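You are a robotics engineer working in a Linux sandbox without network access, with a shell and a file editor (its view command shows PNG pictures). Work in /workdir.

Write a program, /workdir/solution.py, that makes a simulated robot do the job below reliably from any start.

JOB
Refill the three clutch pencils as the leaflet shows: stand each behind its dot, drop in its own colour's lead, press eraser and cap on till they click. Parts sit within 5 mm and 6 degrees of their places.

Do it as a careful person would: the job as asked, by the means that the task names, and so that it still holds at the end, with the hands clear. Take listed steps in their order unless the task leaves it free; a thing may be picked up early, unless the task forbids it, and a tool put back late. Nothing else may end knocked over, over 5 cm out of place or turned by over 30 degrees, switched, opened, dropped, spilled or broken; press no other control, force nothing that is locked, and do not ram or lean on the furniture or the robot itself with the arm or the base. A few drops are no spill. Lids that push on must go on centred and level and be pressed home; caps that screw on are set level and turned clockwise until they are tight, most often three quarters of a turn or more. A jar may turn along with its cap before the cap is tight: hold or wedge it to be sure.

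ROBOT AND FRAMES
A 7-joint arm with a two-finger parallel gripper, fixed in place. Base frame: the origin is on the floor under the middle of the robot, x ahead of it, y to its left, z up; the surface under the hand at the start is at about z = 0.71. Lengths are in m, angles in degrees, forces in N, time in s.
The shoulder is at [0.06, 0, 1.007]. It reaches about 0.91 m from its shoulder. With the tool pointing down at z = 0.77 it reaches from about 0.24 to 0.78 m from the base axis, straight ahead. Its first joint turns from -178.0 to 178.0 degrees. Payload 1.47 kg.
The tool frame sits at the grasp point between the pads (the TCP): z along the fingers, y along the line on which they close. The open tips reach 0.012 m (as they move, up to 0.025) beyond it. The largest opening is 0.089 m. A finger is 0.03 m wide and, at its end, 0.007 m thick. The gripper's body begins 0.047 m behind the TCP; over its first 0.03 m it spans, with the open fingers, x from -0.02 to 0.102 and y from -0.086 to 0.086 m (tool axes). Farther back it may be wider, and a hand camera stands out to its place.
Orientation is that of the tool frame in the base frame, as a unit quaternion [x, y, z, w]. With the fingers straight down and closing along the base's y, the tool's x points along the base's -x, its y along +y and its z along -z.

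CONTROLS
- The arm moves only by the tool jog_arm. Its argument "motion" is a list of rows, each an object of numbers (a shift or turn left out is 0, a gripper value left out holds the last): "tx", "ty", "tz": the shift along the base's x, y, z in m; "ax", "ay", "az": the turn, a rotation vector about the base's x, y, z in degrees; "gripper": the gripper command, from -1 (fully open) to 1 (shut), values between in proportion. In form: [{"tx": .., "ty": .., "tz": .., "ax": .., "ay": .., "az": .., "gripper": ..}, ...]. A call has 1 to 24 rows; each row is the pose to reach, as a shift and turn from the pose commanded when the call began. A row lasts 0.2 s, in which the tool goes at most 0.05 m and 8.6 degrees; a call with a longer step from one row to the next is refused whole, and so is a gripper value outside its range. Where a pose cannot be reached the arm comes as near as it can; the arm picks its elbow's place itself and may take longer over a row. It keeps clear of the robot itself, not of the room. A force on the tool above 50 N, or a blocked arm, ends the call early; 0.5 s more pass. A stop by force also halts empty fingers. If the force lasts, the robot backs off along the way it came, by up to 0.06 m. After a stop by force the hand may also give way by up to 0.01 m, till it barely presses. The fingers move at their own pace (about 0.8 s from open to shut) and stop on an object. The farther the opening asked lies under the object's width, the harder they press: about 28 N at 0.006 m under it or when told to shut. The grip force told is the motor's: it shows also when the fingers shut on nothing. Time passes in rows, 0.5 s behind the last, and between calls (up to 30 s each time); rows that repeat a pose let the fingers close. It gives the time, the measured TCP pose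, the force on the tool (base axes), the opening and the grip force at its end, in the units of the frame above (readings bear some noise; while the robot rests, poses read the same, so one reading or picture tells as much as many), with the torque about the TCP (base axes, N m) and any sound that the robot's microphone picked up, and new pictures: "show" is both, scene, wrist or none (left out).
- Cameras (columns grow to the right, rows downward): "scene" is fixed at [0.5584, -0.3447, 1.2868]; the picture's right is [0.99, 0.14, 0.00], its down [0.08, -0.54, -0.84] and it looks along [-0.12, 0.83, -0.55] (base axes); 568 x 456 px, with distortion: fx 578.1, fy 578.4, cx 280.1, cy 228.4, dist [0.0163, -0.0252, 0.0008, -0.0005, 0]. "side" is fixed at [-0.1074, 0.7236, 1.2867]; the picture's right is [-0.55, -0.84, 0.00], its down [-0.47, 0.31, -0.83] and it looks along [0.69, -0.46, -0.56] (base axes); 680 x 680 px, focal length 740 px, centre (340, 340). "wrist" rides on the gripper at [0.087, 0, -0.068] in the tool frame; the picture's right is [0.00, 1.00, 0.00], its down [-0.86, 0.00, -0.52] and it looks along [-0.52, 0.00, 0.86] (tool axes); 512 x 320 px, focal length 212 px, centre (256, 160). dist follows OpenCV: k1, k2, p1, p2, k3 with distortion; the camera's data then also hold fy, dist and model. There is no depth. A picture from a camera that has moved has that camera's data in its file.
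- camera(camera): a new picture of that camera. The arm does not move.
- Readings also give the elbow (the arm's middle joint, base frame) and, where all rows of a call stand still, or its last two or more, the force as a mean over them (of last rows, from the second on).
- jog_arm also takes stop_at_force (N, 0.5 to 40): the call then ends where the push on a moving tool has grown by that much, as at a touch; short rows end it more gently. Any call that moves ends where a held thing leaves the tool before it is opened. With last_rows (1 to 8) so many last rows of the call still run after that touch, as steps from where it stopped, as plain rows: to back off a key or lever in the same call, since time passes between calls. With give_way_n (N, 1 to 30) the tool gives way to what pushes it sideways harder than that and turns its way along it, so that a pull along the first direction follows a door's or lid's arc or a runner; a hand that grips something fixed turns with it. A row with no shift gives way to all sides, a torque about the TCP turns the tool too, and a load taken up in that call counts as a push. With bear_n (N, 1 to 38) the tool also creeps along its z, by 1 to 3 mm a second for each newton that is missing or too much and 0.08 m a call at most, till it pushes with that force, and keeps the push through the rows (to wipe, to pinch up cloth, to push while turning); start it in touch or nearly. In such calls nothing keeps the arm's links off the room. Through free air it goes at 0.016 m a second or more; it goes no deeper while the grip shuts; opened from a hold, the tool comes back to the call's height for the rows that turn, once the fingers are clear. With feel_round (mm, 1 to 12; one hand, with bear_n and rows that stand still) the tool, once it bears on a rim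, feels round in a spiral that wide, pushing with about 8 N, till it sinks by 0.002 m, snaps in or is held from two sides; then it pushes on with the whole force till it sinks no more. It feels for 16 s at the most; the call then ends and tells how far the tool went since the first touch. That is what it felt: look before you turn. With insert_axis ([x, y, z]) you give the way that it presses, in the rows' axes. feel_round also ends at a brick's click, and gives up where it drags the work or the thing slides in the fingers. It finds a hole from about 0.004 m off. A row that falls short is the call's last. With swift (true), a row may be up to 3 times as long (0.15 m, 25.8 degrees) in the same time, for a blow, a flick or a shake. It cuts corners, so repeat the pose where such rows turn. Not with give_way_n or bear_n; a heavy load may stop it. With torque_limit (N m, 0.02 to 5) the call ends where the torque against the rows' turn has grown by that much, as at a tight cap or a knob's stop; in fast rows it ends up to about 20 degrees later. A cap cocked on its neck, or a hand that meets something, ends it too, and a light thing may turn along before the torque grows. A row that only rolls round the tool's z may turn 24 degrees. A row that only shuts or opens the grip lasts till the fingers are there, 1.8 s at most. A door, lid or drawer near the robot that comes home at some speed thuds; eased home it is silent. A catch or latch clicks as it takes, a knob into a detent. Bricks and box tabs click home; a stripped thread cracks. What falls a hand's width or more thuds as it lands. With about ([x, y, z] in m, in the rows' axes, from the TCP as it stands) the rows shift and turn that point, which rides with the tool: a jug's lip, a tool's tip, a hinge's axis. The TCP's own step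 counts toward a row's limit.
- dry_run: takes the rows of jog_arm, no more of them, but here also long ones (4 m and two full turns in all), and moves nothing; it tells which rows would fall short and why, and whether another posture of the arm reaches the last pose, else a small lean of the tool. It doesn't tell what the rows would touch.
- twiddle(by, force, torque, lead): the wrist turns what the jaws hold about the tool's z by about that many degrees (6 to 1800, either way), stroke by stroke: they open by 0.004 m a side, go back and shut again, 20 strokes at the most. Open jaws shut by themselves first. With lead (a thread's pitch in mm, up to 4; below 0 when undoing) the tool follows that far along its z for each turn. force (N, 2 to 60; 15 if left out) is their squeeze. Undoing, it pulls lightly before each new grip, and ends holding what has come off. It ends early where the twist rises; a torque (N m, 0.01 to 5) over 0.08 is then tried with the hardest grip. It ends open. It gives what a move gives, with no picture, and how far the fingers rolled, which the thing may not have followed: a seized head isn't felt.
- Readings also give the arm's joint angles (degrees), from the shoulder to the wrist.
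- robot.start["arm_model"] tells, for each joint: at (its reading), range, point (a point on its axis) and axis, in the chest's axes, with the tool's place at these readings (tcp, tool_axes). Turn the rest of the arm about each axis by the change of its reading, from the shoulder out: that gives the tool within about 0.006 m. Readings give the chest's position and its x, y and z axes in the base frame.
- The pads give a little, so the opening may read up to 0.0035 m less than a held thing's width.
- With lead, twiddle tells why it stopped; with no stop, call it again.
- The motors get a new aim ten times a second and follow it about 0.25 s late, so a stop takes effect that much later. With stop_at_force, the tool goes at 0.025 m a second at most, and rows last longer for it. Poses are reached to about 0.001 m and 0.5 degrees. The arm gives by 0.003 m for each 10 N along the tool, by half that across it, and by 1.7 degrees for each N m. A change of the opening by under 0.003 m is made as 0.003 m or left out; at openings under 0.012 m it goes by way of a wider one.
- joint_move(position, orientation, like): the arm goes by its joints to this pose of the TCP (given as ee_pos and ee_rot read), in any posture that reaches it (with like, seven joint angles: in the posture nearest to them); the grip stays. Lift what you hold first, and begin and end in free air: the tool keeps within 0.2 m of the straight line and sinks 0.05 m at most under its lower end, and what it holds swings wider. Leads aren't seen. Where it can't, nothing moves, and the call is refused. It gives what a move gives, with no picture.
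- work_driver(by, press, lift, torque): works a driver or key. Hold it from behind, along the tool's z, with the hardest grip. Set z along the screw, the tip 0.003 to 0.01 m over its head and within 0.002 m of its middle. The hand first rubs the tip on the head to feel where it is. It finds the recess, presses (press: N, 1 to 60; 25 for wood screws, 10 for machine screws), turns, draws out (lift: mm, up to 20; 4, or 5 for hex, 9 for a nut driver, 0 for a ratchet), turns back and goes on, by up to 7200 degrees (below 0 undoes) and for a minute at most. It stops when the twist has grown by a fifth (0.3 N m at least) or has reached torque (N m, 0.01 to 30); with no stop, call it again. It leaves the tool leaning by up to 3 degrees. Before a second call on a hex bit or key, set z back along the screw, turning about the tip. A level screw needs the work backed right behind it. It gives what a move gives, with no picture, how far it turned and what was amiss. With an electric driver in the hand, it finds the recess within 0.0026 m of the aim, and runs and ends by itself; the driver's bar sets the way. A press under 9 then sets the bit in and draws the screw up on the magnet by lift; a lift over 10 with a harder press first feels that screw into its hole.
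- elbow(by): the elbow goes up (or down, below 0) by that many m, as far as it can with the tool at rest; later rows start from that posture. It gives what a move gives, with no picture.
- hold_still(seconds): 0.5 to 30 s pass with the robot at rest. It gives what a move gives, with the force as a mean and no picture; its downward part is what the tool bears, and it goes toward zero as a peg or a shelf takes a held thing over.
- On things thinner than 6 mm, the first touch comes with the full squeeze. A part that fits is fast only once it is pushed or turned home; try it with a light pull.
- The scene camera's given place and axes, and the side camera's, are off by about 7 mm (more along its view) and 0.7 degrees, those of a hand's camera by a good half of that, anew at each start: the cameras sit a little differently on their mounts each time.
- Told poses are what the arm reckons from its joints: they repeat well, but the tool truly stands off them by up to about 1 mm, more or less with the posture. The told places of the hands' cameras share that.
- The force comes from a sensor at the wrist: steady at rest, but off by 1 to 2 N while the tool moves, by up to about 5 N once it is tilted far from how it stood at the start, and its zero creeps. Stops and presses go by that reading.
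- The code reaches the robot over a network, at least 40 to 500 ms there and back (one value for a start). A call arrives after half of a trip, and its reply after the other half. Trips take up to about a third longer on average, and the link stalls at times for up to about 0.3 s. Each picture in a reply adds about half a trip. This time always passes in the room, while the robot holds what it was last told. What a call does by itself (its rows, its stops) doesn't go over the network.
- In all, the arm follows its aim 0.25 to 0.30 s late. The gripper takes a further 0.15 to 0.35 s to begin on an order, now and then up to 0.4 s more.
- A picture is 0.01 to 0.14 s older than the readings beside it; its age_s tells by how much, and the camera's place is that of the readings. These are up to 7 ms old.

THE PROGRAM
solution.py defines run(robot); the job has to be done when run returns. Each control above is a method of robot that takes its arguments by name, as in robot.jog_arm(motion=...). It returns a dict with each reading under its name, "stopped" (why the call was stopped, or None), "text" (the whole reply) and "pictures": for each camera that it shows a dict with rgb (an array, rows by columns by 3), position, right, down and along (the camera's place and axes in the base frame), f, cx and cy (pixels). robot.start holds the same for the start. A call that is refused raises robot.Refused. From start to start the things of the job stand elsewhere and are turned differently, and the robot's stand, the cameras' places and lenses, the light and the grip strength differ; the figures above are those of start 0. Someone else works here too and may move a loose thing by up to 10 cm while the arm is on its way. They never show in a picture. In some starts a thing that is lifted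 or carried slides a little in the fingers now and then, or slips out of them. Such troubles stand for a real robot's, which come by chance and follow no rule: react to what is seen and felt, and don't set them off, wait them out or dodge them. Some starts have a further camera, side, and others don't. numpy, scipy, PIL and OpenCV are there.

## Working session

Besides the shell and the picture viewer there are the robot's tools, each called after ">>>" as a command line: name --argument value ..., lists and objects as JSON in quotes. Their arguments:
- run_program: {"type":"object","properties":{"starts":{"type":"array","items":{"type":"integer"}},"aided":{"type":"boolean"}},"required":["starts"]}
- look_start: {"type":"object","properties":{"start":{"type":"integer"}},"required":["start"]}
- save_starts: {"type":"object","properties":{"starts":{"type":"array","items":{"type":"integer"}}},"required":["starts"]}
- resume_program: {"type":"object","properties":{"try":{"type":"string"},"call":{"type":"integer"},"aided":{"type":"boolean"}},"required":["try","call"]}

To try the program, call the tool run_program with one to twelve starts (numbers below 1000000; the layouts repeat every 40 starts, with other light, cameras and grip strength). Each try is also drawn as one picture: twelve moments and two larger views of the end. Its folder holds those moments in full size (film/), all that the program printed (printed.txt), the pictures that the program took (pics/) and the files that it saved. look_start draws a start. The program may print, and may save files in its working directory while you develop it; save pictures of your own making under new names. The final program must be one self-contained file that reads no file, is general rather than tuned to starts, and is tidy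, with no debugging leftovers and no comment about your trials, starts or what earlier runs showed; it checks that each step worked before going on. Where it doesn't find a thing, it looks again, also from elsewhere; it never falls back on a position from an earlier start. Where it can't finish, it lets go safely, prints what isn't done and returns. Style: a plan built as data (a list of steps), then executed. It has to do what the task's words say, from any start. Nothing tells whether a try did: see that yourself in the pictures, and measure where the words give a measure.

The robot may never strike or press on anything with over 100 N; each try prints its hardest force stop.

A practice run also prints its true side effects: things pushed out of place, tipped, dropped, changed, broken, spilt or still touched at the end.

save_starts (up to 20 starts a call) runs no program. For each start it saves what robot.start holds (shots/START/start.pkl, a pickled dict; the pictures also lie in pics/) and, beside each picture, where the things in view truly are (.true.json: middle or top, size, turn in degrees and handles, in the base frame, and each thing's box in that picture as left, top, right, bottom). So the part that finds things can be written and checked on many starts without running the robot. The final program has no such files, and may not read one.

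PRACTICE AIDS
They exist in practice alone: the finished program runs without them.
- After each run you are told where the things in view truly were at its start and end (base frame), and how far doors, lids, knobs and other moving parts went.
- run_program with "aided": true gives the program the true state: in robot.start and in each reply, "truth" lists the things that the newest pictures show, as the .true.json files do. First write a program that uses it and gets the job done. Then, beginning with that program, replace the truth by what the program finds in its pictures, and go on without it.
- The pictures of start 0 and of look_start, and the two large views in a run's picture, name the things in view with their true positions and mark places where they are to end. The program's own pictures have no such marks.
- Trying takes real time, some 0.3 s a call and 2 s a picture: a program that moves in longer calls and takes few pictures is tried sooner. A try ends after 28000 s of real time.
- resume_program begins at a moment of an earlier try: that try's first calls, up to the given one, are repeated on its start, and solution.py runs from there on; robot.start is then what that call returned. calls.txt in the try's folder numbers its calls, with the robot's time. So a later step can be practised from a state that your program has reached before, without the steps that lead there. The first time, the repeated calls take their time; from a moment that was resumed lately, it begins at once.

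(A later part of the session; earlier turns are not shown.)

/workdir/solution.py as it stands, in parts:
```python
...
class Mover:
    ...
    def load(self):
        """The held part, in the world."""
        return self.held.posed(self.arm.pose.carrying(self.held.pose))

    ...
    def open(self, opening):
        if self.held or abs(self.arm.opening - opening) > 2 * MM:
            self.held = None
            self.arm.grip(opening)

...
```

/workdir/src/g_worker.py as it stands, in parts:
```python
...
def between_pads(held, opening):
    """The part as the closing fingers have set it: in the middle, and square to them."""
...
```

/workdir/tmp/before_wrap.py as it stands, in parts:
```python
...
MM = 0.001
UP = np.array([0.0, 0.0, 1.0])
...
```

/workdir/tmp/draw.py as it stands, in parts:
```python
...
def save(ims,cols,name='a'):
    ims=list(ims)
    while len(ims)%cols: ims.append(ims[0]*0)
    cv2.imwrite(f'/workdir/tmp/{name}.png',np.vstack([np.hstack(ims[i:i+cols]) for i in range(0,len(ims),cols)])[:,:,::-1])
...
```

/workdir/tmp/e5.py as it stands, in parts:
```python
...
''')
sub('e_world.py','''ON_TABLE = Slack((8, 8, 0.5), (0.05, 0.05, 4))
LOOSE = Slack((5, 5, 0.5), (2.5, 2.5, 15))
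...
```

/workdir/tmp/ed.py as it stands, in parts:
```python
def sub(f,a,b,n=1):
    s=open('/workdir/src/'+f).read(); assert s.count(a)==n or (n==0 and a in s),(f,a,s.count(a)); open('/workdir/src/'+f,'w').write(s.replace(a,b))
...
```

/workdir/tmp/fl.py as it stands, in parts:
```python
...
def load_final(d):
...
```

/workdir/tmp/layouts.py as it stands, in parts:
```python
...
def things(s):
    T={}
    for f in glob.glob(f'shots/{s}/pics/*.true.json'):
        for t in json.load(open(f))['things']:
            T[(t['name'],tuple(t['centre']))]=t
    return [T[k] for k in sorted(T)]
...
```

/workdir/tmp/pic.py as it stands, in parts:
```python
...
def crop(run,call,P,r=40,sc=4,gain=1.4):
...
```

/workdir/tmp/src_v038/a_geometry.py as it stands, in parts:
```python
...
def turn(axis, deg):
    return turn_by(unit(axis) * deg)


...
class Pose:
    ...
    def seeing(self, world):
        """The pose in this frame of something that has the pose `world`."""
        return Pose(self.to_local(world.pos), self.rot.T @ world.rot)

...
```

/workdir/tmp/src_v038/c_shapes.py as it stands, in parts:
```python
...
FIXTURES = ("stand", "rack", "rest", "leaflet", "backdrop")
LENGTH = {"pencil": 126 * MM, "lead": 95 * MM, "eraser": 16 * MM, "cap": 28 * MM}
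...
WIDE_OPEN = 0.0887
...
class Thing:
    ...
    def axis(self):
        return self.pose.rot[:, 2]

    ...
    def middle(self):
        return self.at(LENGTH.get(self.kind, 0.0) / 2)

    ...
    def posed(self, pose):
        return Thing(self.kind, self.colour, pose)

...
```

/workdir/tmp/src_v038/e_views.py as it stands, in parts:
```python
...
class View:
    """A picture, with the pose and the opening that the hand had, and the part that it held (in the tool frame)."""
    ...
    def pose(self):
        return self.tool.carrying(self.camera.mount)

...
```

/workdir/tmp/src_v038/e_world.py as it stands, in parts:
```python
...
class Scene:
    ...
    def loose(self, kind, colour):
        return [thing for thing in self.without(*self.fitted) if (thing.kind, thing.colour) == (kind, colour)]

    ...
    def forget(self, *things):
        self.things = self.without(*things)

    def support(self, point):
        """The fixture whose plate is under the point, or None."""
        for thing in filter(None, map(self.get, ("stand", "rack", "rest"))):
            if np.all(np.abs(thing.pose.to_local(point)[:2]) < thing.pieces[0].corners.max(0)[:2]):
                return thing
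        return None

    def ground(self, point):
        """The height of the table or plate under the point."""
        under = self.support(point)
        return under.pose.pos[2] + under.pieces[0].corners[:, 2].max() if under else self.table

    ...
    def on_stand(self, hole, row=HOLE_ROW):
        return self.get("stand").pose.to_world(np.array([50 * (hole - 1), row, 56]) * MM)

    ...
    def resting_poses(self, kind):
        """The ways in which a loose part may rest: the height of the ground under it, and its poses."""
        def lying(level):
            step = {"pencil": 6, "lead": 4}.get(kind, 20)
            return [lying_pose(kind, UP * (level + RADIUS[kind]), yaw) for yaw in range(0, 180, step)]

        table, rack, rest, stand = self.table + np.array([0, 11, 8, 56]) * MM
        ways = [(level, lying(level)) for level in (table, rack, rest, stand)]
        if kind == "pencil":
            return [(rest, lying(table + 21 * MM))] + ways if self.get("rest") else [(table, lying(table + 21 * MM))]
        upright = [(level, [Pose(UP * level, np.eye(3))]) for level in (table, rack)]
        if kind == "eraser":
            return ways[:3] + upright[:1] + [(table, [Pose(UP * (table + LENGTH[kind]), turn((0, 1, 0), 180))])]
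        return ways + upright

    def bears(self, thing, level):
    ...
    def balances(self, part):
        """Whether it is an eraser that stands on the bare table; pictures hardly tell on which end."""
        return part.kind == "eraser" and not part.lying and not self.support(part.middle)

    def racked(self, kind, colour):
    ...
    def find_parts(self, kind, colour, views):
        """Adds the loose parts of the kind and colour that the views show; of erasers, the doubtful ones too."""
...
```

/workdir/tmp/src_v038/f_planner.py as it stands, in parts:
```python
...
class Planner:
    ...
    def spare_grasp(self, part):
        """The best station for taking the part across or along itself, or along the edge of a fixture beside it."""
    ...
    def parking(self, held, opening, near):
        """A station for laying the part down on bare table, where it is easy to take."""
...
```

>>> run_program --starts '[174,175,176,177,178,179,180,181,182,183,184,204]'

```text
start 174: the program ran to its end; ended at 1210 s after 502 calls; force stops 0; side effects: none; picture: runs/038_start174/film.png
truly, at the start (base frame, m): pencil stand middle [0.411, 0.433, 0.738], turned 79.0 degrees; clutch pencil middle [0.193, 0.552, 0.738], turned 133.0 degrees; colour lead middle [0.619, 0.301, 0.769], turned -45.0 degrees; clutch pencil middle [0.228, 0.585, 0.738], turned 133.0 degrees; colour lead middle [0.555, 0.364, 0.769], turned -45.0 degrees; clutch pencil middle [0.158, 0.52, 0.738], turned 133.0 degrees; colour lead middle [0.587, 0.332, 0.769], turned -45.0 degrees; eraser plug middle [0.52, 0.329, 0.723], turned -45.0 degrees; push cap middle [0.548, 0.23, 0.735], turned -45.0 degrees; eraser plug middle [0.484, 0.248, 0.714], turned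 -146.0 degrees; push cap middle [0.516, 0.262, 0.735], turned -45.0 degrees; eraser plug middle [0.518, 0.398, 0.714], turned -130.0 degrees; push cap middle [0.484, 0.293, 0.735], turned -45.0 degrees; pencil rest middle [0.191, 0.554, 0.723], turned -47.0 degrees
truly, at the end (base frame, m): pencil stand middle [0.411, 0.433, 0.738], turned 79.0 degrees; clutch pencil middle [0.397, 0.383, 0.785], turned -59.0 degrees; colour lead middle [0.397, 0.385, 0.781], turned -118.0 degrees; clutch pencil middle [0.405, 0.434, 0.785], turned 121.0 degrees; colour lead middle [0.406, 0.433, 0.781], turned -44.0 degrees; clutch pencil middle [0.414, 0.484, 0.785], turned 134.0 degrees; colour lead middle [0.415, 0.483, 0.781], turned -47.0 degrees; eraser plug middle [0.406, 0.433, 0.85], turned 165.0 degrees; push cap middle [0.397, 0.384, 0.848], turned -104.0 degrees; eraser plug middle [0.415, 0.483, 0.85], turned 145.0 degrees; push cap middle [0.406, 0.433, 0.848], turned -104.0 degrees; eraser plug middle [0.397, 0.384, 0.85], turned 142.0 degrees; push cap middle [0.415, 0.483, 0.848], turned -45.0 degrees; refill rack middle [0.551, 0.297, 0.735], turned -45.0 degrees; pencil leaflet middle [0.62, 0.597, 0.843], turned -47.0 degrees; pencil rest middle [0.191, 0.554, 0.723], turned -47.0 degrees
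truly, parts that move: remote volume down button slides from 0 (shut) to 2 (open) mm: -0 at the start, -0 to -0 on the way, -0 at the end; top grey drawer slides from 0 (shut) to 400 (open) mm: 0 at the start, 0 to 0 on the way, 0 at the end
All three pencils are refilled.

start 175: the program ran to its end; ended at 1389 s after 581 calls; force stops 0; side effects: none; picture: runs/038_start175/film.png
truly, at the start (base frame, m): pencil stand middle [0.516, 0.439, 0.738], turned 35.0 degrees; clutch pencil middle [0.326, 0.548, 0.738], turned 119.0 degrees; colour lead middle [0.76, 0.23, 0.769], turned -45.0 degrees; clutch pencil middle [0.368, 0.572, 0.738], turned 119.0 degrees; colour lead middle [0.696, 0.294, 0.769], turned -45.0 degrees; clutch pencil middle [0.284, 0.525, 0.738], turned 119.0 degrees; colour lead middle [0.728, 0.262, 0.769], turned -45.0 degrees; eraser plug middle [0.738, 0.295, 0.714], turned -126.0 degrees; push cap middle [0.689, 0.159, 0.735], turned -45.0 degrees; eraser plug middle [0.62, 0.385, 0.714], turned -74.0 degrees; push cap middle [0.654, 0.168, 0.728], turned -135.0 degrees; eraser plug middle [0.768, 0.15, 0.714], turned -136.0 degrees; push cap middle [0.626, 0.223, 0.735], turned -45.0 degrees; pencil rest middle [0.324, 0.551, 0.723], turned -61.0 degrees
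truly, at the end (base frame, m): pencil stand middle [0.516, 0.439, 0.738], turned 35.0 degrees; clutch pencil middle [0.472, 0.416, 0.785], turned 121.0 degrees; colour lead middle [0.473, 0.415, 0.781], turned -30.0 degrees; clutch pencil middle [0.513, 0.443, 0.785], turned -60.0 degrees; colour lead middle [0.512, 0.444, 0.781], turned -45.0 degrees; clutch pencil middle [0.554, 0.472, 0.785], turned -60.0 degrees; colour lead middle [0.554, 0.473, 0.781], turned -43.0 degrees; eraser plug middle [0.473, 0.415, 0.85], turned 88.0 degrees; push cap middle [0.473, 0.415, 0.848], turned -45.0 degrees; eraser plug middle [0.554, 0.473, 0.85], turned 150.0 degrees; push cap middle [0.512, 0.444, 0.848], turned 135.0 degrees; eraser plug middle [0.512, 0.444, 0.85], turned 142.0 degrees; push cap middle [0.554, 0.473, 0.848], turned -45.0 degrees; pencil leaflet middle [0.753, 0.546, 0.843], turned -48.0 degrees; pencil rest middle [0.324, 0.551, 0.723], turned -61.0 degrees; refill rack middle [0.692, 0.227, 0.735], turned -45.0 degrees
truly, parts that move: top grey drawer slides from 0 (shut) to 400 (open) mm: 0 at the start, 0 to 0 on the way, 0 at the end; remote volume down button slides from 0 (shut) to 2 (open) mm: -0 at the start, -0 to -0 on the way, -0 at the end
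All three pencils are refilled.

start 176: the program ran to its end; ended at 1198 s after 561 calls; force stops 0; side effects: none; picture: runs/038_start176/film.png
truly, at the start (base frame, m): pencil stand middle [0.571, 0.317, 0.738], turned -112.0 degrees; clutch pencil middle [0.344, 0.461, 0.738], turned 128.0 degrees; colour lead middle [0.76, 0.159, 0.769], turned -45.0 degrees; clutch pencil middle [0.382, 0.491, 0.738], turned 128.0 degrees; colour lead middle [0.696, 0.223, 0.769], turned -45.0 degrees; clutch pencil middle [0.306, 0.431, 0.738], turned 128.0 degrees; colour lead middle [0.728, 0.191, 0.769], turned -45.0 degrees; eraser plug middle [0.602, 0.127, 0.714], turned 177.0 degrees; push cap middle [0.689, 0.089, 0.735], turned -45.0 degrees; eraser plug middle [0.721, 0.246, 0.714], turned -63.0 degrees; push cap middle [0.658, 0.12, 0.735], turned -45.0 degrees; eraser plug middle [0.725, 0.124, 0.723], turned -45.0 degrees; push cap middle [0.626, 0.152, 0.735], turned -45.0 degrees; refill rack middle [0.693, 0.156, 0.735], turned -45.0 degrees
truly, at the end (base frame, m): pencil stand middle [0.571, 0.317, 0.738], turned -112.0 degrees; clutch pencil middle [0.595, 0.362, 0.785], turned 134.0 degrees; colour lead middle [0.595, 0.361, 0.781], turned -115.0 degrees; clutch pencil middle [0.577, 0.316, 0.785], turned 120.0 degrees; colour lead middle [0.578, 0.315, 0.781], turned -44.0 degrees; clutch pencil middle [0.558, 0.268, 0.785], turned -45.0 degrees; colour lead middle [0.558, 0.269, 0.781], turned -49.0 degrees; eraser plug middle [0.557, 0.268, 0.85], turned 108.0 degrees; push cap middle [0.596, 0.361, 0.848], turned -45.0 degrees; eraser plug middle [0.596, 0.361, 0.85], turned 87.0 degrees; push cap middle [0.577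, 0.315, 0.848], turned -45.0 degrees; eraser plug middle [0.577, 0.315, 0.85], turned -180.0 degrees; push cap middle [0.557, 0.268, 0.848], turned -45.0 degrees; refill rack middle [0.693, 0.156, 0.735], turned -45.0 degrees; pencil leaflet middle [0.694, 0.547, 0.843], turned -46.0 degrees; pencil rest middle [0.342, 0.463, 0.723], turned -52.0 degrees
truly, parts that move: top grey drawer slides from 0 (shut) to 400 (open) mm: 0 at the start, 0 to 0 on the way, 0 at the end; remote volume down button slides from 0 (shut) to 2 (open) mm: -0 at the start, -0 to -0 on the way, -0 at the end
All three pencils are refilled.

start 177: the program ran to its end; ended at 1304 s after 618 calls; force stops 0; side effects: none; picture: runs/038_start177/film.png
truly, at the start (base frame, m): pencil stand middle [0.416, 0.4, 0.738], turned -47.0 degrees; clutch pencil middle [0.19, 0.517, 0.738], turned 141.0 degrees; colour lead middle [0.619, 0.23, 0.769], turned -45.0 degrees; clutch pencil middle [0.221, 0.554, 0.738], turned 141.0 degrees; colour lead middle [0.555, 0.294, 0.769], turned -45.0 degrees; clutch pencil middle [0.16, 0.479, 0.738], turned 141.0 degrees; colour lead middle [0.587, 0.262, 0.769], turned -45.0 degrees; eraser plug middle [0.514, 0.15, 0.714], turned -131.0 degrees; push cap middle [0.548, 0.159, 0.735], turned -45.0 degrees; eraser plug middle [0.551, 0.226, 0.723], turned -45.0 degrees; push cap middle [0.516, 0.191, 0.735], turned -45.0 degrees; eraser plug middle [0.501, 0.316, 0.714], turned -174.0 degrees; push cap middle [0.484, 0.223, 0.735], turned -45.0 degrees; pencil rest middle [0.188, 0.519, 0.723], turned -39.0 degrees; eraser middle [0.226, 0.693, 0.716], turned -30.0 degrees
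truly, at the end (base frame, m): pencil stand middle [0.416, 0.4, 0.738], turned -47.0 degrees; clutch pencil middle [0.386, 0.442, 0.785], turned 121.0 degrees; colour lead middle [0.387, 0.441, 0.781], turned -86.0 degrees; clutch pencil middle [0.422, 0.403, 0.785], turned -20.0 degrees; colour lead middle [0.421, 0.403, 0.781], turned -49.0 degrees; clutch pencil middle [0.455, 0.367, 0.785], turned -15.0 degrees; colour lead middle [0.455, 0.367, 0.781], turned -44.0 degrees; eraser plug middle [0.387, 0.441, 0.85], turned 132.0 degrees; push cap middle [0.387, 0.441, 0.848], turned -89.0 degrees; eraser plug middle [0.421, 0.404, 0.85], turned 54.0 degrees; push cap middle [0.421, 0.404, 0.848], turned -121.0 degrees; eraser plug middle [0.454, 0.367, 0.85], turned -150.0 degrees; push cap middle [0.454, 0.367, 0.849], turned -135.0 degrees; pencil leaflet middle [0.524, 0.573, 0.843], turned -35.0 degrees; refill rack middle [0.551, 0.226, 0.735], turned -45.0 degrees; pencil rest middle [0.188, 0.519, 0.723], turned -39.0 degrees
truly, parts that move: top grey drawer slides from 0 (shut) to 400 (open) mm: 0 at the start, 0 to 0 on the way, 0 at the end; remote volume down button slides from 0 (shut) to 2 (open) mm: -0 at the start, -0 to -0 on the way, -0 at the end
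press an eraser into the right pencil: the eraser slipped out of the fingers
All three pencils are refilled.

start 178: the program ran to its end; ended at 1130 s after 512 calls; force stops 0; side effects: none; picture: runs/038_start178/film.png
truly, at the start (base frame, m): pencil stand middle [0.557, 0.33, 0.738], turned 109.0 degrees; clutch pencil middle [0.34, 0.467, 0.738], turned 153.0 degrees; colour lead middle [0.728, 0.162, 0.769], turned -44.0 degrees; clutch pencil middle [0.362, 0.51, 0.738], turned 153.0 degrees; colour lead middle [0.664, 0.225, 0.769], turned -44.0 degrees; clutch pencil middle [0.319, 0.424, 0.738], turned 153.0 degrees; colour lead middle [0.696, 0.194, 0.769], turned -44.0 degrees; eraser plug middle [0.75, 0.211, 0.714], turned -99.0 degrees; push cap middle [0.659, 0.091, 0.735], turned -44.0 degrees; eraser plug middle [0.794, 0.09, 0.714], turned 158.0 degrees; push cap middle [0.626, 0.122, 0.735], turned -44.0 degrees; eraser plug middle [0.693, 0.127, 0.723], turned -44.0 degrees; push cap middle [0.594, 0.153, 0.735], turned -44.0 degrees
truly, at the end (base frame, m): pencil stand middle [0.557, 0.33, 0.738], turned 109.0 degrees; clutch pencil middle [0.568, 0.28, 0.785], turned -62.0 degrees; colour lead middle [0.567, 0.282, 0.781], turned -107.0 degrees; clutch pencil middle [0.551, 0.329, 0.785], turned 115.0 degrees; colour lead middle [0.551, 0.327, 0.781], turned -46.0 degrees; clutch pencil middle [0.535, 0.376, 0.785], turned 120.0 degrees; colour lead middle [0.535, 0.375, 0.781], turned -52.0 degrees; eraser plug middle [0.535, 0.375, 0.85], turned 141.0 degrees; push cap middle [0.567, 0.281, 0.848], turned -45.0 degrees; eraser plug middle [0.567, 0.281, 0.85], turned -93.0 degrees; push cap middle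 [0.551, 0.328, 0.848], turned -76.0 degrees; eraser plug middle [0.551, 0.328, 0.85], turned -32.0 degrees; push cap middle [0.535, 0.375, 0.848], turned -89.0 degrees; pencil leaflet middle [0.741, 0.464, 0.843], turned -40.0 degrees; refill rack middle [0.661, 0.158, 0.735], turned -44.0 degrees; pencil rest middle [0.338, 0.469, 0.723], turned -27.0 degrees
truly, parts that move: top grey drawer slides from 0 (shut) to 400 (open) mm: 0 at the start, 0 to 0 on the way, 0 at the end; remote volume down button slides from 0 (shut) to 2 (open) mm: -0 at the start, -0 to -0 on the way, -0 at the end
All three pencils are refilled.

start 179: the program ran to its end; ended at 1378 s after 597 calls; force stops 0; side effects: none; picture: runs/038_start179/film.png
truly, at the start (base frame, m): pencil stand middle [0.426, 0.392, 0.738], turned 1.0 degrees; clutch pencil middle [0.188, 0.517, 0.738], turned 142.0 degrees; colour lead middle [0.619, 0.23, 0.769], turned -45.0 degrees; clutch pencil middle [0.217, 0.555, 0.738], turned 142.0 degrees; colour lead middle [0.555, 0.293, 0.769], turned -45.0 degrees; clutch pencil middle [0.158, 0.479, 0.738], turned 142.0 degrees; colour lead middle [0.587, 0.262, 0.769], turned -45.0 degrees; eraser plug middle [0.51, 0.155, 0.714], turned -139.0 degrees; push cap middle [0.548, 0.176, 0.728], turned -46.0 degrees; eraser plug middle [0.647, 0.243, 0.714], turned 49.0 degrees; push cap middle [0.516, 0.191, 0.735], turned -45.0 degrees; eraser plug middle [0.568, 0.124, 0.714], turned -77.0 degrees; push cap middle [0.484, 0.223, 0.735], turned -45.0 degrees; pencil rest middle [0.185, 0.519, 0.723], turned -38.0 degrees; eraser middle [0.226, 0.693, 0.716], turned -30.0 degrees; remote volume up button middle [0.119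, 0.834, 0.729], slid to -0.0 (shut 0.0, open 0.002)
truly, at the end (base frame, m): pencil stand middle [0.426, 0.392, 0.738], turned 1.0 degrees; clutch pencil middle [0.375, 0.397, 0.785], turned 103.0 degrees; colour lead middle [0.375, 0.396, 0.781], turned -114.0 degrees; clutch pencil middle [0.425, 0.398, 0.785], turned 121.0 degrees; colour lead middle [0.426, 0.398, 0.782], turned -45.0 degrees; clutch pencil middle [0.476, 0.399, 0.785], turned -75.0 degrees; colour lead middle [0.475, 0.4, 0.781], turned -45.0 degrees; eraser plug middle [0.375, 0.396, 0.85], turned -8.0 degrees; push cap middle [0.375, 0.396, 0.848], turned -1.0 degrees; eraser plug middle [0.475, 0.4, 0.85], turned 153.0 degrees; push cap middle [0.426, 0.398, 0.849], turned 180.0 degrees; eraser plug middle [0.426, 0.398, 0.85], turned 85.0 degrees; push cap middle [0.475, 0.4, 0.848], turned -136.0 degrees; pencil leaflet middle [0.586, 0.531, 0.843], turned -43.0 degrees; refill rack middle [0.551, 0.226, 0.735], turned -45.0 degrees; pencil rest middle [0.185, 0.519, 0.723], turned -38.0 degrees
truly, parts that move: remote volume up button slides from 0 (shut) to 2 (open) mm: -0 at the start, -0 to -0 on the way, -0 at the end; top grey drawer slides from 0 (shut) to 400 (open) mm: 0 at the start, 0 to 0 on the way, 0 at the end; remote volume down button slides from 0 (shut) to 2 (open) mm: -0 at the start, -0 to -0 on the way, -0 at the end
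stand the left pencil behind its dot: the pink pencil isn't where it was
All three pencils are refilled.

start 180: the program ran to its end; ended at 1130 s after 554 calls; force stops 0; side effects: none; picture: runs/038_start180/film.png
truly, at the start (base frame, m): pencil stand middle [0.493, 0.485, 0.738], turned -43.0 degrees; clutch pencil middle [0.239, 0.597, 0.738], turned 144.0 degrees; colour lead middle [0.689, 0.301, 0.769], turned -45.0 degrees; clutch pencil middle [0.267, 0.636, 0.738], turned 144.0 degrees; colour lead middle [0.626, 0.364, 0.769], turned -45.0 degrees; clutch pencil middle [0.211, 0.558, 0.738], turned 144.0 degrees; colour lead middle [0.657, 0.333, 0.769], turned -45.0 degrees; eraser plug middle [0.64, 0.181, 0.714], turned -138.0 degrees; push cap middle [0.619, 0.23, 0.735], turned -45.0 degrees; eraser plug middle [0.74, 0.299, 0.714], turned 179.0 degrees; push cap middle [0.58, 0.253, 0.728], turned -148.0 degrees; eraser plug middle [0.622, 0.412, 0.714], turned -158.0 degrees; push cap middle [0.555, 0.294, 0.735], turned -45.0 degrees
truly, at the end (base frame, m): pencil stand middle [0.493, 0.485, 0.738], turned -43.0 degrees; clutch pencil middle [0.459, 0.524, 0.785], turned 149.0 degrees; colour lead middle [0.46, 0.523, 0.781], turned -117.0 degrees; clutch pencil middle [0.496, 0.49, 0.785], turned 150.0 degrees; colour lead middle [0.497, 0.489, 0.781], turned -45.0 degrees; clutch pencil middle [0.535, 0.455, 0.785], turned -60.0 degrees; colour lead middle [0.534, 0.456, 0.781], turned -40.0 degrees; eraser plug middle [0.46, 0.524, 0.85], turned 139.0 degrees; push cap middle [0.46, 0.524, 0.848], turned -45.0 degrees; push cap middle [0.497, 0.489, 0.848], turned 136.0 degrees; eraser plug middle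 [0.497, 0.489, 0.85], turned 172.0 degrees; push cap middle [0.534, 0.456, 0.848], turned -45.0 degrees; pencil leaflet middle [0.62, 0.621, 0.843], turned -49.0 degrees; refill rack middle [0.622, 0.298, 0.735], turned -45.0 degrees; pencil rest middle [0.236, 0.599, 0.723], turned -36.0 degrees; television middle [0.699, 0.823, 1.012], turned -45.0 degrees
truly, parts that move: top grey drawer slides from 0 (shut) to 400 (open) mm: 0 at the start, 0 to 0 on the way, 0 at the end; remote volume down button slides from 0 (shut) to 2 (open) mm: -0 at the start, -0 to -0 on the way, -0 at the end; remote volume up button slides from 0 (shut) to 2 (open) mm: -0 at the start, -0 to -0 on the way, -0 at the end
All three pencils are refilled.

start 181: the program ran to its end; ended at 1003 s after 504 calls; force stops 0; side effects: none; picture: runs/038_start181/film.png
truly, at the start (base frame, m): pencil stand middle [0.527, 0.349, 0.738], turned -26.0 degrees; clutch pencil middle [0.31, 0.48, 0.738], turned 155.0 degrees; colour lead middle [0.725, 0.195, 0.769], turned -45.0 degrees; clutch pencil middle [0.33, 0.523, 0.738], turned 155.0 degrees; colour lead middle [0.661, 0.258, 0.769], turned -45.0 degrees; clutch pencil middle [0.29, 0.436, 0.738], turned 155.0 degrees; colour lead middle [0.693, 0.227, 0.769], turned -45.0 degrees; eraser plug middle [0.753, 0.211, 0.714], turned 51.0 degrees; push cap middle [0.654, 0.124, 0.735], turned -45.0 degrees; eraser plug middle [0.658, 0.191, 0.723], turned -45.0 degrees; push cap middle [0.622, 0.156, 0.735], turned -45.0 degrees; eraser plug middle [0.58, 0.116, 0.714], turned 77.0 degrees; push cap middle [0.59, 0.188, 0.735], turned -45.0 degrees; pencil rest middle [0.307, 0.481, 0.723], turned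 -25.0 degrees; eraser middle [0.332, 0.658, 0.716], turned -30.0 degrees
truly, at the end (base frame, m): pencil stand middle [0.527, 0.349, 0.738], turned -26.0 degrees; clutch pencil middle [0.485, 0.378, 0.785], turned 119.0 degrees; colour lead middle [0.485, 0.378, 0.781], turned -119.0 degrees; clutch pencil middle [0.529, 0.355, 0.785], turned 117.0 degrees; colour lead middle [0.53, 0.355, 0.781], turned -52.0 degrees; clutch pencil middle [0.574, 0.331, 0.785], turned -75.0 degrees; colour lead middle [0.574, 0.332, 0.781], turned -37.0 degrees; eraser plug middle [0.574, 0.332, 0.85], turned -95.0 degrees; push cap middle [0.485, 0.378, 0.848], turned -45.0 degrees; eraser plug middle [0.485, 0.378, 0.85], turned -15.0 degrees; push cap middle [0.53, 0.354, 0.848], turned -76.0 degrees; eraser plug middle [0.53, 0.354, 0.85], turned -90.0 degrees; push cap middle [0.574, 0.332, 0.848], turned -89.0 degrees; pencil leaflet middle [0.666, 0.517, 0.843], turned -53.0 degrees; refill rack middle [0.657, 0.191, 0.735], turned -45.0 degrees; pencil rest middle [0.307, 0.481, 0.723], turned -25.0 degrees
truly, parts that move: top grey drawer slides from 0 (shut) to 400 (open) mm: 0 at the start, 0 to 0 on the way, 0 at the end; remote volume down button slides from 0 (shut) to 2 (open) mm: -0 at the start, -0 to -0 on the way, -0 at the end
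All three pencils are refilled.

start 182: the program ran to its end; ended at 1348 s after 621 calls; force stops 0; side effects: none; picture: runs/038_start182/film.png
truly, at the start (base frame, m): pencil stand middle [0.361, 0.319, 0.738], turned -74.0 degrees; clutch pencil middle [0.196, 0.46, 0.738], turned 117.0 degrees; colour lead middle [0.583, 0.195, 0.769], turned -45.0 degrees; clutch pencil middle [0.239, 0.482, 0.738], turned 117.0 degrees; colour lead middle [0.52, 0.258, 0.769], turned -45.0 degrees; clutch pencil middle [0.153, 0.438, 0.738], turned 117.0 degrees; colour lead middle [0.551, 0.226, 0.769], turned -45.0 degrees; eraser plug middle [0.569, 0.123, 0.714], turned -53.0 degrees; push cap middle [0.513, 0.124, 0.735], turned -45.0 degrees; eraser plug middle [0.595, 0.226, 0.714], turned 54.0 degrees; push cap middle [0.481, 0.156, 0.735], turned -45.0 degrees; eraser plug middle [0.633, 0.194, 0.714], turned 155.0 degrees; push cap middle [0.454, 0.201, 0.728], turned 55.0 degrees; pencil rest middle [0.195, 0.463, 0.723], turned -63.0 degrees; pencil leaflet middle [0.508, 0.53, 0.843], turned -34.0 degrees; refill rack middle [0.516, 0.191, 0.735], turned -45.0 degrees
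truly, at the end (base frame, m): pencil stand middle [0.361, 0.319, 0.738], turned -74.0 degrees; clutch pencil middle [0.354, 0.369, 0.785], turned 106.0 degrees; colour lead middle [0.354, 0.368, 0.781], turned -30.0 degrees; clutch pencil middle [0.368, 0.321, 0.785], turned 1.0 degrees; colour lead middle [0.366, 0.321, 0.781], turned -90.0 degrees; clutch pencil middle [0.383, 0.273, 0.785], turned 15.0 degrees; colour lead middle [0.381, 0.272, 0.781], turned 3.0 degrees; eraser plug middle [0.367, 0.321, 0.85], turned -11.0 degrees; push cap middle [0.354, 0.368, 0.848], turned -149.0 degrees; eraser plug middle [0.354, 0.368, 0.85], turned 12.0 degrees; push cap middle [0.367, 0.321, 0.848], turned -45.0 degrees; eraser plug middle [0.381, 0.272, 0.85], turned -79.0 degrees; push cap middle [0.381, 0.272, 0.848], turned 44.0 degrees; refill rack middle [0.516, 0.191, 0.735], turned -45.0 degrees; pencil leaflet middle [0.508, 0.53, 0.843], turned -34.0 degrees; pencil rest middle [0.195, 0.463, 0.723], turned -63.0 degrees
truly, parts that move: top grey drawer slides from 0 (shut) to 400 (open) mm: 0 at the start, 0 to 0 on the way, 0 at the end
All three pencils are refilled.

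start 183: the program ran to its end; ended at 1259 s after 594 calls; force stops 0; side effects: none; picture: runs/038_start183/film.png
truly, at the start (base frame, m): pencil stand middle [0.468, 0.289, 0.738], turned 90.0 degrees; clutch pencil middle [0.356, 0.442, 0.738], turned 133.0 degrees; colour lead middle [0.654, 0.124, 0.769], turned -45.0 degrees; clutch pencil middle [0.392, 0.475, 0.738], turned 133.0 degrees; colour lead middle [0.59, 0.188, 0.769], turned -45.0 degrees; clutch pencil middle [0.321, 0.41, 0.738], turned 133.0 degrees; colour lead middle [0.622, 0.156, 0.769], turned -45.0 degrees; eraser plug middle [0.713, 0.185, 0.714], turned 163.0 degrees; push cap middle [0.583, 0.053, 0.735], turned -45.0 degrees; eraser plug middle [0.56, 0.216, 0.714], turned -150.0 degrees; push cap middle [0.552, 0.085, 0.735], turned -45.0 degrees; eraser plug middle [0.619, 0.089, 0.723], turned -45.0 degrees; push cap middle [0.506, 0.125, 0.728], turned 74.0 degrees; pencil leaflet middle [0.579, 0.506, 0.843], turned -43.0 degrees; pencil rest middle [0.354, 0.445, 0.723], turned -47.0 degrees; refill rack middle [0.587, 0.12, 0.735], turned -45.0 degrees
truly, at the end (base frame, m): pencil stand middle [0.468, 0.289, 0.738], turned 90.0 degrees; clutch pencil middle [0.463, 0.24, 0.785], turned 0.0 degrees; colour lead middle [0.462, 0.24, 0.781], turned -44.0 degrees; clutch pencil middle [0.462, 0.291, 0.785], turned 90.0 degrees; colour lead middle [0.462, 0.29, 0.781], turned -42.0 degrees; clutch pencil middle [0.462, 0.34, 0.785], turned 103.0 degrees; colour lead middle [0.461, 0.34, 0.781], turned -47.0 degrees; eraser plug middle [0.462, 0.24, 0.85], turned 11.0 degrees; push cap middle [0.462, 0.24, 0.848], turned -90.0 degrees;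 eraser plug middle [0.462, 0.339, 0.85], turned 152.0 degrees; push cap middle [0.462, 0.29, 0.848], turned -149.0 degrees; eraser plug middle [0.462, 0.29, 0.85], turned 0.0 degrees; push cap middle [0.462, 0.339, 0.848], turned 105.0 degrees; refill rack middle [0.587, 0.121, 0.735], turned -45.0 degrees; pencil leaflet middle [0.579, 0.506, 0.843], turned -43.0 degrees; pencil rest middle [0.354, 0.445, 0.723], turned -47.0 degrees
truly, parts that move: top grey drawer slides from 0 (shut) to 400 (open) mm: 0 at the start, 0 to 0 on the way, 0 at the end
All three pencils are refilled.

start 184: the program ran to its end; ended at 1674 s after 668 calls; force stops 0; side effects: none; picture: runs/038_start184/film.png
truly, at the start (base frame, m): pencil stand middle [0.375, 0.305, 0.738], turned 46.0 degrees; clutch pencil middle [0.173, 0.49, 0.738], turned 137.0 degrees; colour lead middle [0.619, 0.159, 0.769], turned -45.0 degrees; clutch pencil middle [0.206, 0.525, 0.738], turned 137.0 degrees; colour lead middle [0.555, 0.223, 0.769], turned -45.0 degrees; clutch pencil middle [0.141, 0.455, 0.738], turned 137.0 degrees; colour lead middle [0.587, 0.191, 0.769], turned -45.0 degrees; eraser plug middle [0.583, 0.123, 0.723], turned 128.0 degrees; push cap middle [0.548, 0.089, 0.735], turned -45.0 degrees; eraser plug middle [0.533, 0.019, 0.714], turned -157.0 degrees; push cap middle [0.516, 0.12, 0.735], turned -45.0 degrees; eraser plug middle [0.552, 0.273, 0.714], turned 147.0 degrees; push cap middle [0.479, 0.166, 0.728], turned 147.0 degrees; refill rack middle [0.551, 0.156, 0.735], turned -45.0 degrees
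truly, at the end (base frame, m): pencil stand middle [0.375, 0.305, 0.738], turned 46.0 degrees; clutch pencil middle [0.336, 0.274, 0.785], turned 135.0 degrees; colour lead middle [0.336, 0.273, 0.781], turned 48.0 degrees; clutch pencil middle [0.371, 0.311, 0.785], turned 78.0 degrees; colour lead middle [0.37, 0.31, 0.781], turned -44.0 degrees; clutch pencil middle [0.406, 0.347, 0.785], turned 91.0 degrees; colour lead middle [0.406, 0.345, 0.781], turned -44.0 degrees; eraser plug middle [0.406, 0.346, 0.85], turned 11.0 degrees; push cap middle [0.337, 0.273, 0.848], turned -14.0 degrees; eraser plug middle [0.337, 0.273, 0.85], turned -14.0 degrees; push cap middle [0.37, 0.31, 0.848], turned -45.0 degrees; eraser plug middle [0.37, 0.31, 0.85], turned -11.0 degrees; push cap middle [0.406, 0.346, 0.848], turned -45.0 degrees; pencil leaflet middle [0.606, 0.437, 0.843], turned -52.0 degrees; refill rack middle [0.551, 0.156, 0.735], turned -45.0 degrees; pencil rest middle [0.171, 0.492, 0.723], turned -43.0 degrees
truly, parts that move: top grey drawer slides from 0 (shut) to 400 (open) mm: 0 at the start, 0 to 0 on the way, 0 at the end; remote channel button slides from 0 (shut) to 2 (open) mm: -0 at the start, -0 to -0 on the way, -0 at the end; remote volume down button slides from 0 (shut) to 2 (open) mm: -0 at the start, -0 to -0 on the way, -0 at the end
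press an eraser into the middle pencil: the eraser slipped out of the fingers
press the cap onto the right pencil: the green cap slipped out of the fingers
All three pencils are refilled.

start 204: the program ran to its end; ended at 1185 s after 545 calls; force stops 0; side effects: none; picture: runs/038_start204/film.png
truly, at the start (base frame, m): pencil stand middle [0.376, 0.282, 0.738], turned 167.0 degrees; clutch pencil middle [0.165, 0.478, 0.738], turned 161.0 degrees; colour lead middle [0.619, 0.159, 0.769], turned -45.0 degrees; clutch pencil middle [0.18, 0.523, 0.738], turned 161.0 degrees; colour lead middle [0.555, 0.223, 0.769], turned -45.0 degrees; clutch pencil middle [0.149, 0.433, 0.738], turned 161.0 degrees; colour lead middle [0.587, 0.191, 0.769], turned -45.0 degrees; eraser plug middle [0.681, 0.161, 0.714], turned -37.0 degrees; push cap middle [0.548, 0.088, 0.735], turned -45.0 degrees; eraser plug middle [0.552, 0.156, 0.723], turned -45.0 degrees; push cap middle [0.516, 0.12, 0.735], turned -45.0 degrees; eraser plug middle [0.613, 0.214, 0.714], turned -140.0 degrees; push cap middle [0.47, 0.147, 0.728], turned 152.0 degrees; pencil rest middle [0.162, 0.479, 0.723], turned -19.0 degrees; eraser middle [0.226, 0.622, 0.716], turned -30.0 degrees; remote volume down button middle [0.147, 0.764, 0.729], slid to -0.0 (shut 0.0, open 0.002)
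truly, at the end (base frame, m): pencil stand middle [0.376, 0.281, 0.738], turned 167.0 degrees; clutch pencil middle [0.424, 0.265, 0.785], turned -1.0 degrees; colour lead middle [0.423, 0.265, 0.781], turned -44.0 degrees; clutch pencil middle [0.375, 0.276, 0.785], turned 31.0 degrees; colour lead middle [0.374, 0.275, 0.781], turned -30.0 degrees; clutch pencil middle [0.325, 0.288, 0.785], turned 75.0 degrees; colour lead middle [0.326, 0.287, 0.781], turned 47.0 degrees; eraser plug middle [0.557, 0.2, 0.729], turned -153.0 degrees; push cap middle [0.423, 0.265, 0.848], turned -27.0 degrees; eraser plug middle [0.374, 0.276, 0.85], turned 150.0 degrees; push cap middle [0.374, 0.276, 0.848], turned -14.0 degrees; eraser plug middle [0.423, 0.265, 0.85], turned 12.0 degrees; push cap middle [0.469, 0.147, 0.728], turned 152.0 degrees; refill rack middle [0.551, 0.155, 0.735], turned -45.0 degrees; pencil leaflet middle [0.558, 0.482, 0.843], turned -38.0 degrees; pencil rest middle [0.162, 0.479, 0.723], turned -19.0 degrees
truly, parts that move: remote volume down button slides from 0 (shut) to 2 (open) mm: -0 at the start, -0 to -0 on the way, -0 at the end; top grey drawer slides from 0 (shut) to 400 (open) mm: 0 at the start, 0 to 0 on the way, 0 at the end; remote volume up button slides from 0 (shut) to 2 (open) mm: -0 at the start, -0 to -0 on the way, -0 at the end
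press an eraser into the right pencil: the eraser slipped out of the fingers
press an eraser into the right pencil: no further eraser is to be seen where the fingers can take it
Not done: press an eraser into the right pencil; press the cap onto the right pencil
```

```bash
cd /workdir && cmp solution.py tmp/final_v038.py && echo same; python3 - <<'E'
from PIL import Image, ImageDraw
import glob,os,json,numpy as np
fs=sorted(glob.glob('runs/038_start204/pics/*_wrist.png'))
p=np.array([.557,.2,.729]); rows=[]
for f in fs:
    j=json.load(open(f[:-3]+'json')); R=np.column_stack([j[k] for k in('right','down','along')]); l=(p-np.array(j['position']))@R
    u=l[:2]/l[2]*j['f']+[j['cx'],j['cy']]
    if l[2]>.05 and 10<u[0]<502 and 10<u[1]<300 and int(os.path.basename(f)[:3])>380: rows.append((f,u,l[2]))
rows=rows[:24]
W=Image.new('RGB',(6*300,((len(rows)+5)//6)*300))
for i,(f,u,d) in enumerate(rows):
    r=int(212*.04/d); im=Image.open(f).convert('RGB').crop((int(u[0])-r,int(u[1])-r,int(u[0])+r,int(u[1])+r)).resize((300,300),Image.LANCZOS).point(lambda v:min(255,v*1.4))
    ImageDraw.Draw(im).text((4,4),os.path.basename(f)[:3]+' %.2f'%d,fill='yellow'); W.paste(im,((i%6)*300,(i//6)*300))
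W.save('tmp/a.png'); print([os.path.basename(f)[:3] for f in fs])
E
```

```text
same
['000', '002', '005', '007', '011', '016', '021', '028', '033', '040', '044', '047', '049', '055', '070', '073', '086', '089', '094', '108', '110', '123', '125', '130', '144', '146', '162', '164', '167', '169', '174', '187', '189', '196', '200', '202', '207', '219', '222', '229', '232', '235', '239', '252', '254', '262', '265', '267', '270', '276', '282', '295', '297', '306', '308', '311', '317', '323', '340', '346', '352', '365', '367', '377', '379', '383', '388', '394', '412', '418', '424', '439', '441', '443', '445', '447', '449', '451', '453', '455', '458', '460', '462', '464', '466', '468', '470', '472', '474', '477', '479', '481', '483', '485', '487', '489', '491', '493', '495', '497', '499', '501', '503', '505', '508', '510', '512', '514', '516', '519', '524', '531', '543', '545', '556', '558', '562', '567', '573', '585', '587', '599', '601']
```

View /workdir/tmp/a.png

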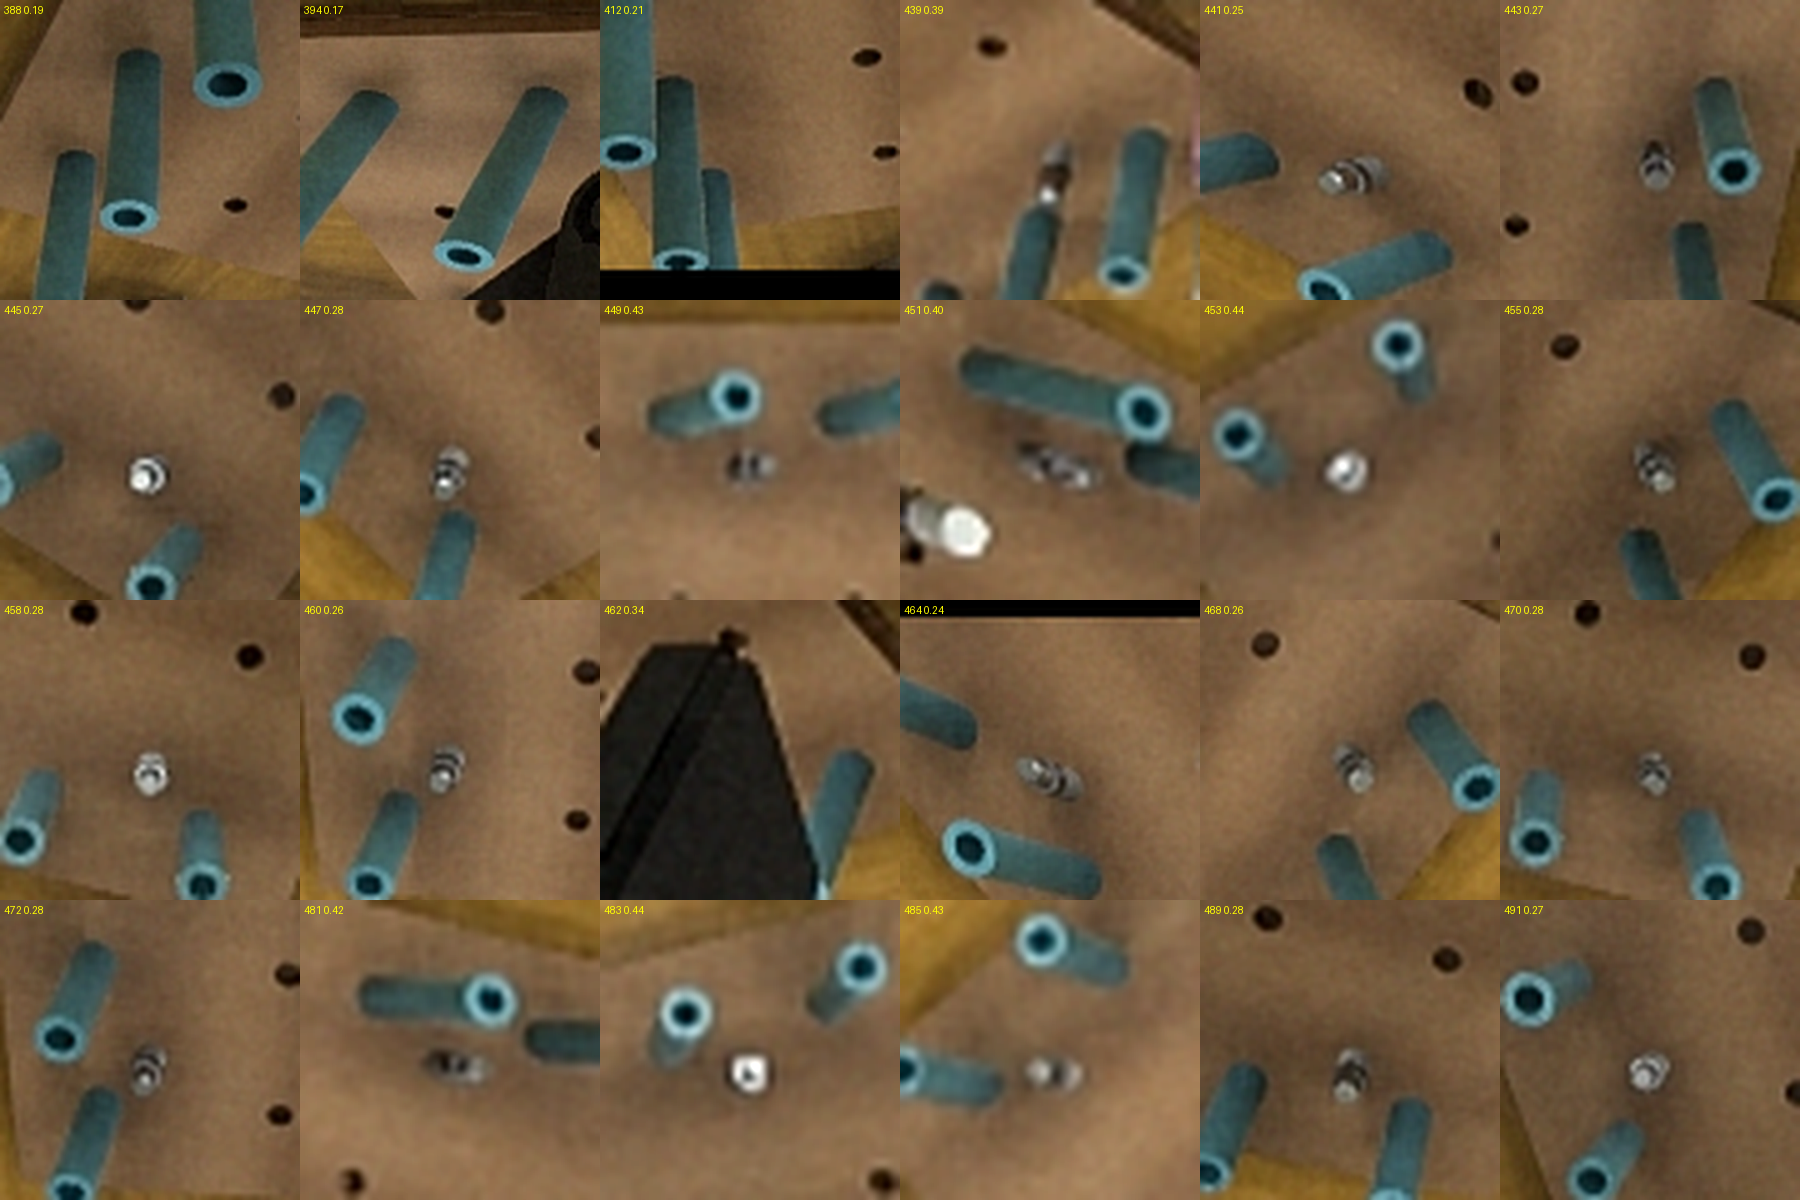

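```bash
cd /workdir/tmp && cat treg.py; python3 - <<'E'
from ed import *
W='e_world.py'
sub(W,'''        upright = [(level, [Pose(UP * level, np.eye(3))]) for level in (table, rack)]
        if kind == "eraser":
            return ways[:3] + upright[:1] + [(table, [Pose(UP * (table + LENGTH[kind]), turn((0, 1, 0), 180))])]
        return ways + upright
''','''        upright = [(level, [Pose(UP * level, np.eye(3))]) for level in (table, rack, rest)]
        if kind == "eraser":
            return ways[:3] + upright + [(level, [Pose(UP * (level + LENGTH[kind]), turn((0, 1, 0), 180))])
                                         for level in (table, rack, rest)]
        return ways + upright
''')
sub(W,'''        """Whether it is an eraser that stands on the bare table; pictures hardly tell on which end."""
        return part.kind == "eraser" and not part.lying and not self.support(part.middle)
''','''        """Whether it is an eraser that stands free, and not in a hole; pictures hardly tell on which end."""
        return part.kind == "eraser" and not part.lying and part.middle[2] > self.ground(part.middle) + 5 * MM
''')
E
cat > t204.py <<'E'
from fl import *
w,P=load_final('038_start204'); sc=w.scene; cam=w.camera
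I={n:i for i,(n,_,_) in enumerate(P)}
def V(n,op=WIDE_OPEN,held=None): return View(cam,P[I[n]][1],P[I[n]][2],op,held)
print([ (str(t),(t.middle*1000).round()) for t in sc.things if t.kind=='eraser'])
sc.things=[t for t in sc.things if t.kind in FIXTURES or t.kind=='cap']
for hole in (1,0,2):
    p=Thing('pencil',sc.dots[hole],Pose(sc.on_stand(hole)-UP*.044,np.eye(3))); sc.things.append(p); sc.fitted.append(p)
    if hole<2: e=Thing('eraser',None,Pose(p.top-UP*.006,np.eye(3))); sc.things.append(e); sc.fitted.append(e)
base=list(sc.things); N=[n for n,_,_ in P]
for ns in ([n for n in N if 441<=n<=447],[n for n in N if 449<=n<=479],[n for n in N if 481<=n<=512]):
    sc.things=list(base); sc.find_parts('eraser',None,[V(n) for n in ns])
    print(ns)
    for t in sc.loose('eraser',None):
        print('  ',t.middle*1000,'axis z %.2f'%t.axis[2],'balances',sc.balances(t))
        st=w.planner.spare_grasp(t); print('   spare',st and (st.pose.pos*1000,st.opening,st.pose.rot[:,2]))
        if st:
            held=between_pads(t.posed(st.pose.seeing(t.pose)),.007); sc.forget(t); pk=w.planner.parking(held,.007,st.pose.pos); print('   park',pk and pk.pose.pos*1000); sc.things.append(t)
E
python3 t204.py
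```

```text
from dl import *
import re,os,time
n=bad=0
for d in sorted(glob.glob('/workdir/runs/0[23]*'))[::-1]:
    if not os.path.exists(d+'/dump.pkl') or os.path.basename(d)<'026': continue
    st,cam,D=load(os.path.basename(d)); idx=[]
    for l in open(d+'/log.txt'):
        w=l.split()
        if w[1]=='view': idx.append(int(w[2]))
        elif w[1]=='examine' and w[3]=='eraser':
            m=re.search(r'eraser ([\d.]+) \[(.*?)\] yaw (\S+) z (\S+)',l); merit=float(m[1]); p=np.array(m[2].split(),float)/1000
            idx=[i for i in idx[-2:] if D[i]['tag']=='shoot_from']; sc=Scene(); sc.things=list(D[idx[-1]]['things']); sc.table=sc.get('stand').pose.pos[2]
            e=min((t for t in sc.things if t.kind=='eraser'),key=lambda t:length(t.middle-p))
            ok=sc.examine(e,[D[i]['view'] for i in idx],e.axis*0); n+=1
            if os.path.basename(d)[-3:] in ('123','125','113') and not ok: idx=[]; continue
            if ok!=(merit>.45) or ok and (length(e.middle-p)>.0007 or abs(e.axis[2]-float(m[4]))>.2):
                print(os.path.basename(d),w[0],'old',merit,p*1000,m[4],'new',ok,e.middle*1000,e.axis[2].round(2),flush=True)
            idx=[]
        elif w[1] not in '.!': idx=[]
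print(n)
[('the eraser', array([552., 157., 723.])), ('the eraser', array([613., 215., 713.])), ('the eraser', array([683., 163., 713.])), ('the eraser', array([553., 223., 728.]))]
[441, 443, 445, 447]
   [557.9 200.9 728.2] axis z -1.00 balances True
   spare (array([555. , 190.3, 745.9]), np.float64(0.02249765629517715), array([ 0.,  0., -1.]))
   park [622.2   7.1 736.1]
   [1035.7  257.8  713.1] axis z 0.01 balances False
   spare None
[449, 451, 453, 455, 458, 460, 462, 464, 466, 468, 470, 472, 474, 477, 479]
   [557.4 201.1 728.2] axis z -1.00 balances True
   spare (array([554.6, 190.5, 745.9]), np.float64(0.02211844215754105), array([ 0.,  0., -1.]))
   park [622.3   7.  736.1]
   [583.3 189.1 728. ] axis z 1.00 balances True
   spare (array([592.8, 194.6, 745.9]), np.float64(0.02209087590831142), array([ 0.,  0., -1.]))
   park [417.7 382.1 733.4]
[481, 483, 485, 487, 489, 491, 493, 495, 497, 499, 501, 503, 505, 508, 510, 512]
   [511.1 119.  727.9] axis z 1.00 balances True
   spare None
   [557.5 200.6 727.2] axis z 1.00 balances True
   spare (array([554.6, 190. , 745.9]), np.float64(0.022065167858574944), array([ 0.,  0., -1.]))
   park [417.2 382.6 733.4]
   [1036.4  253.2  713.1] axis z 0.01 balances False
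   spare None
```

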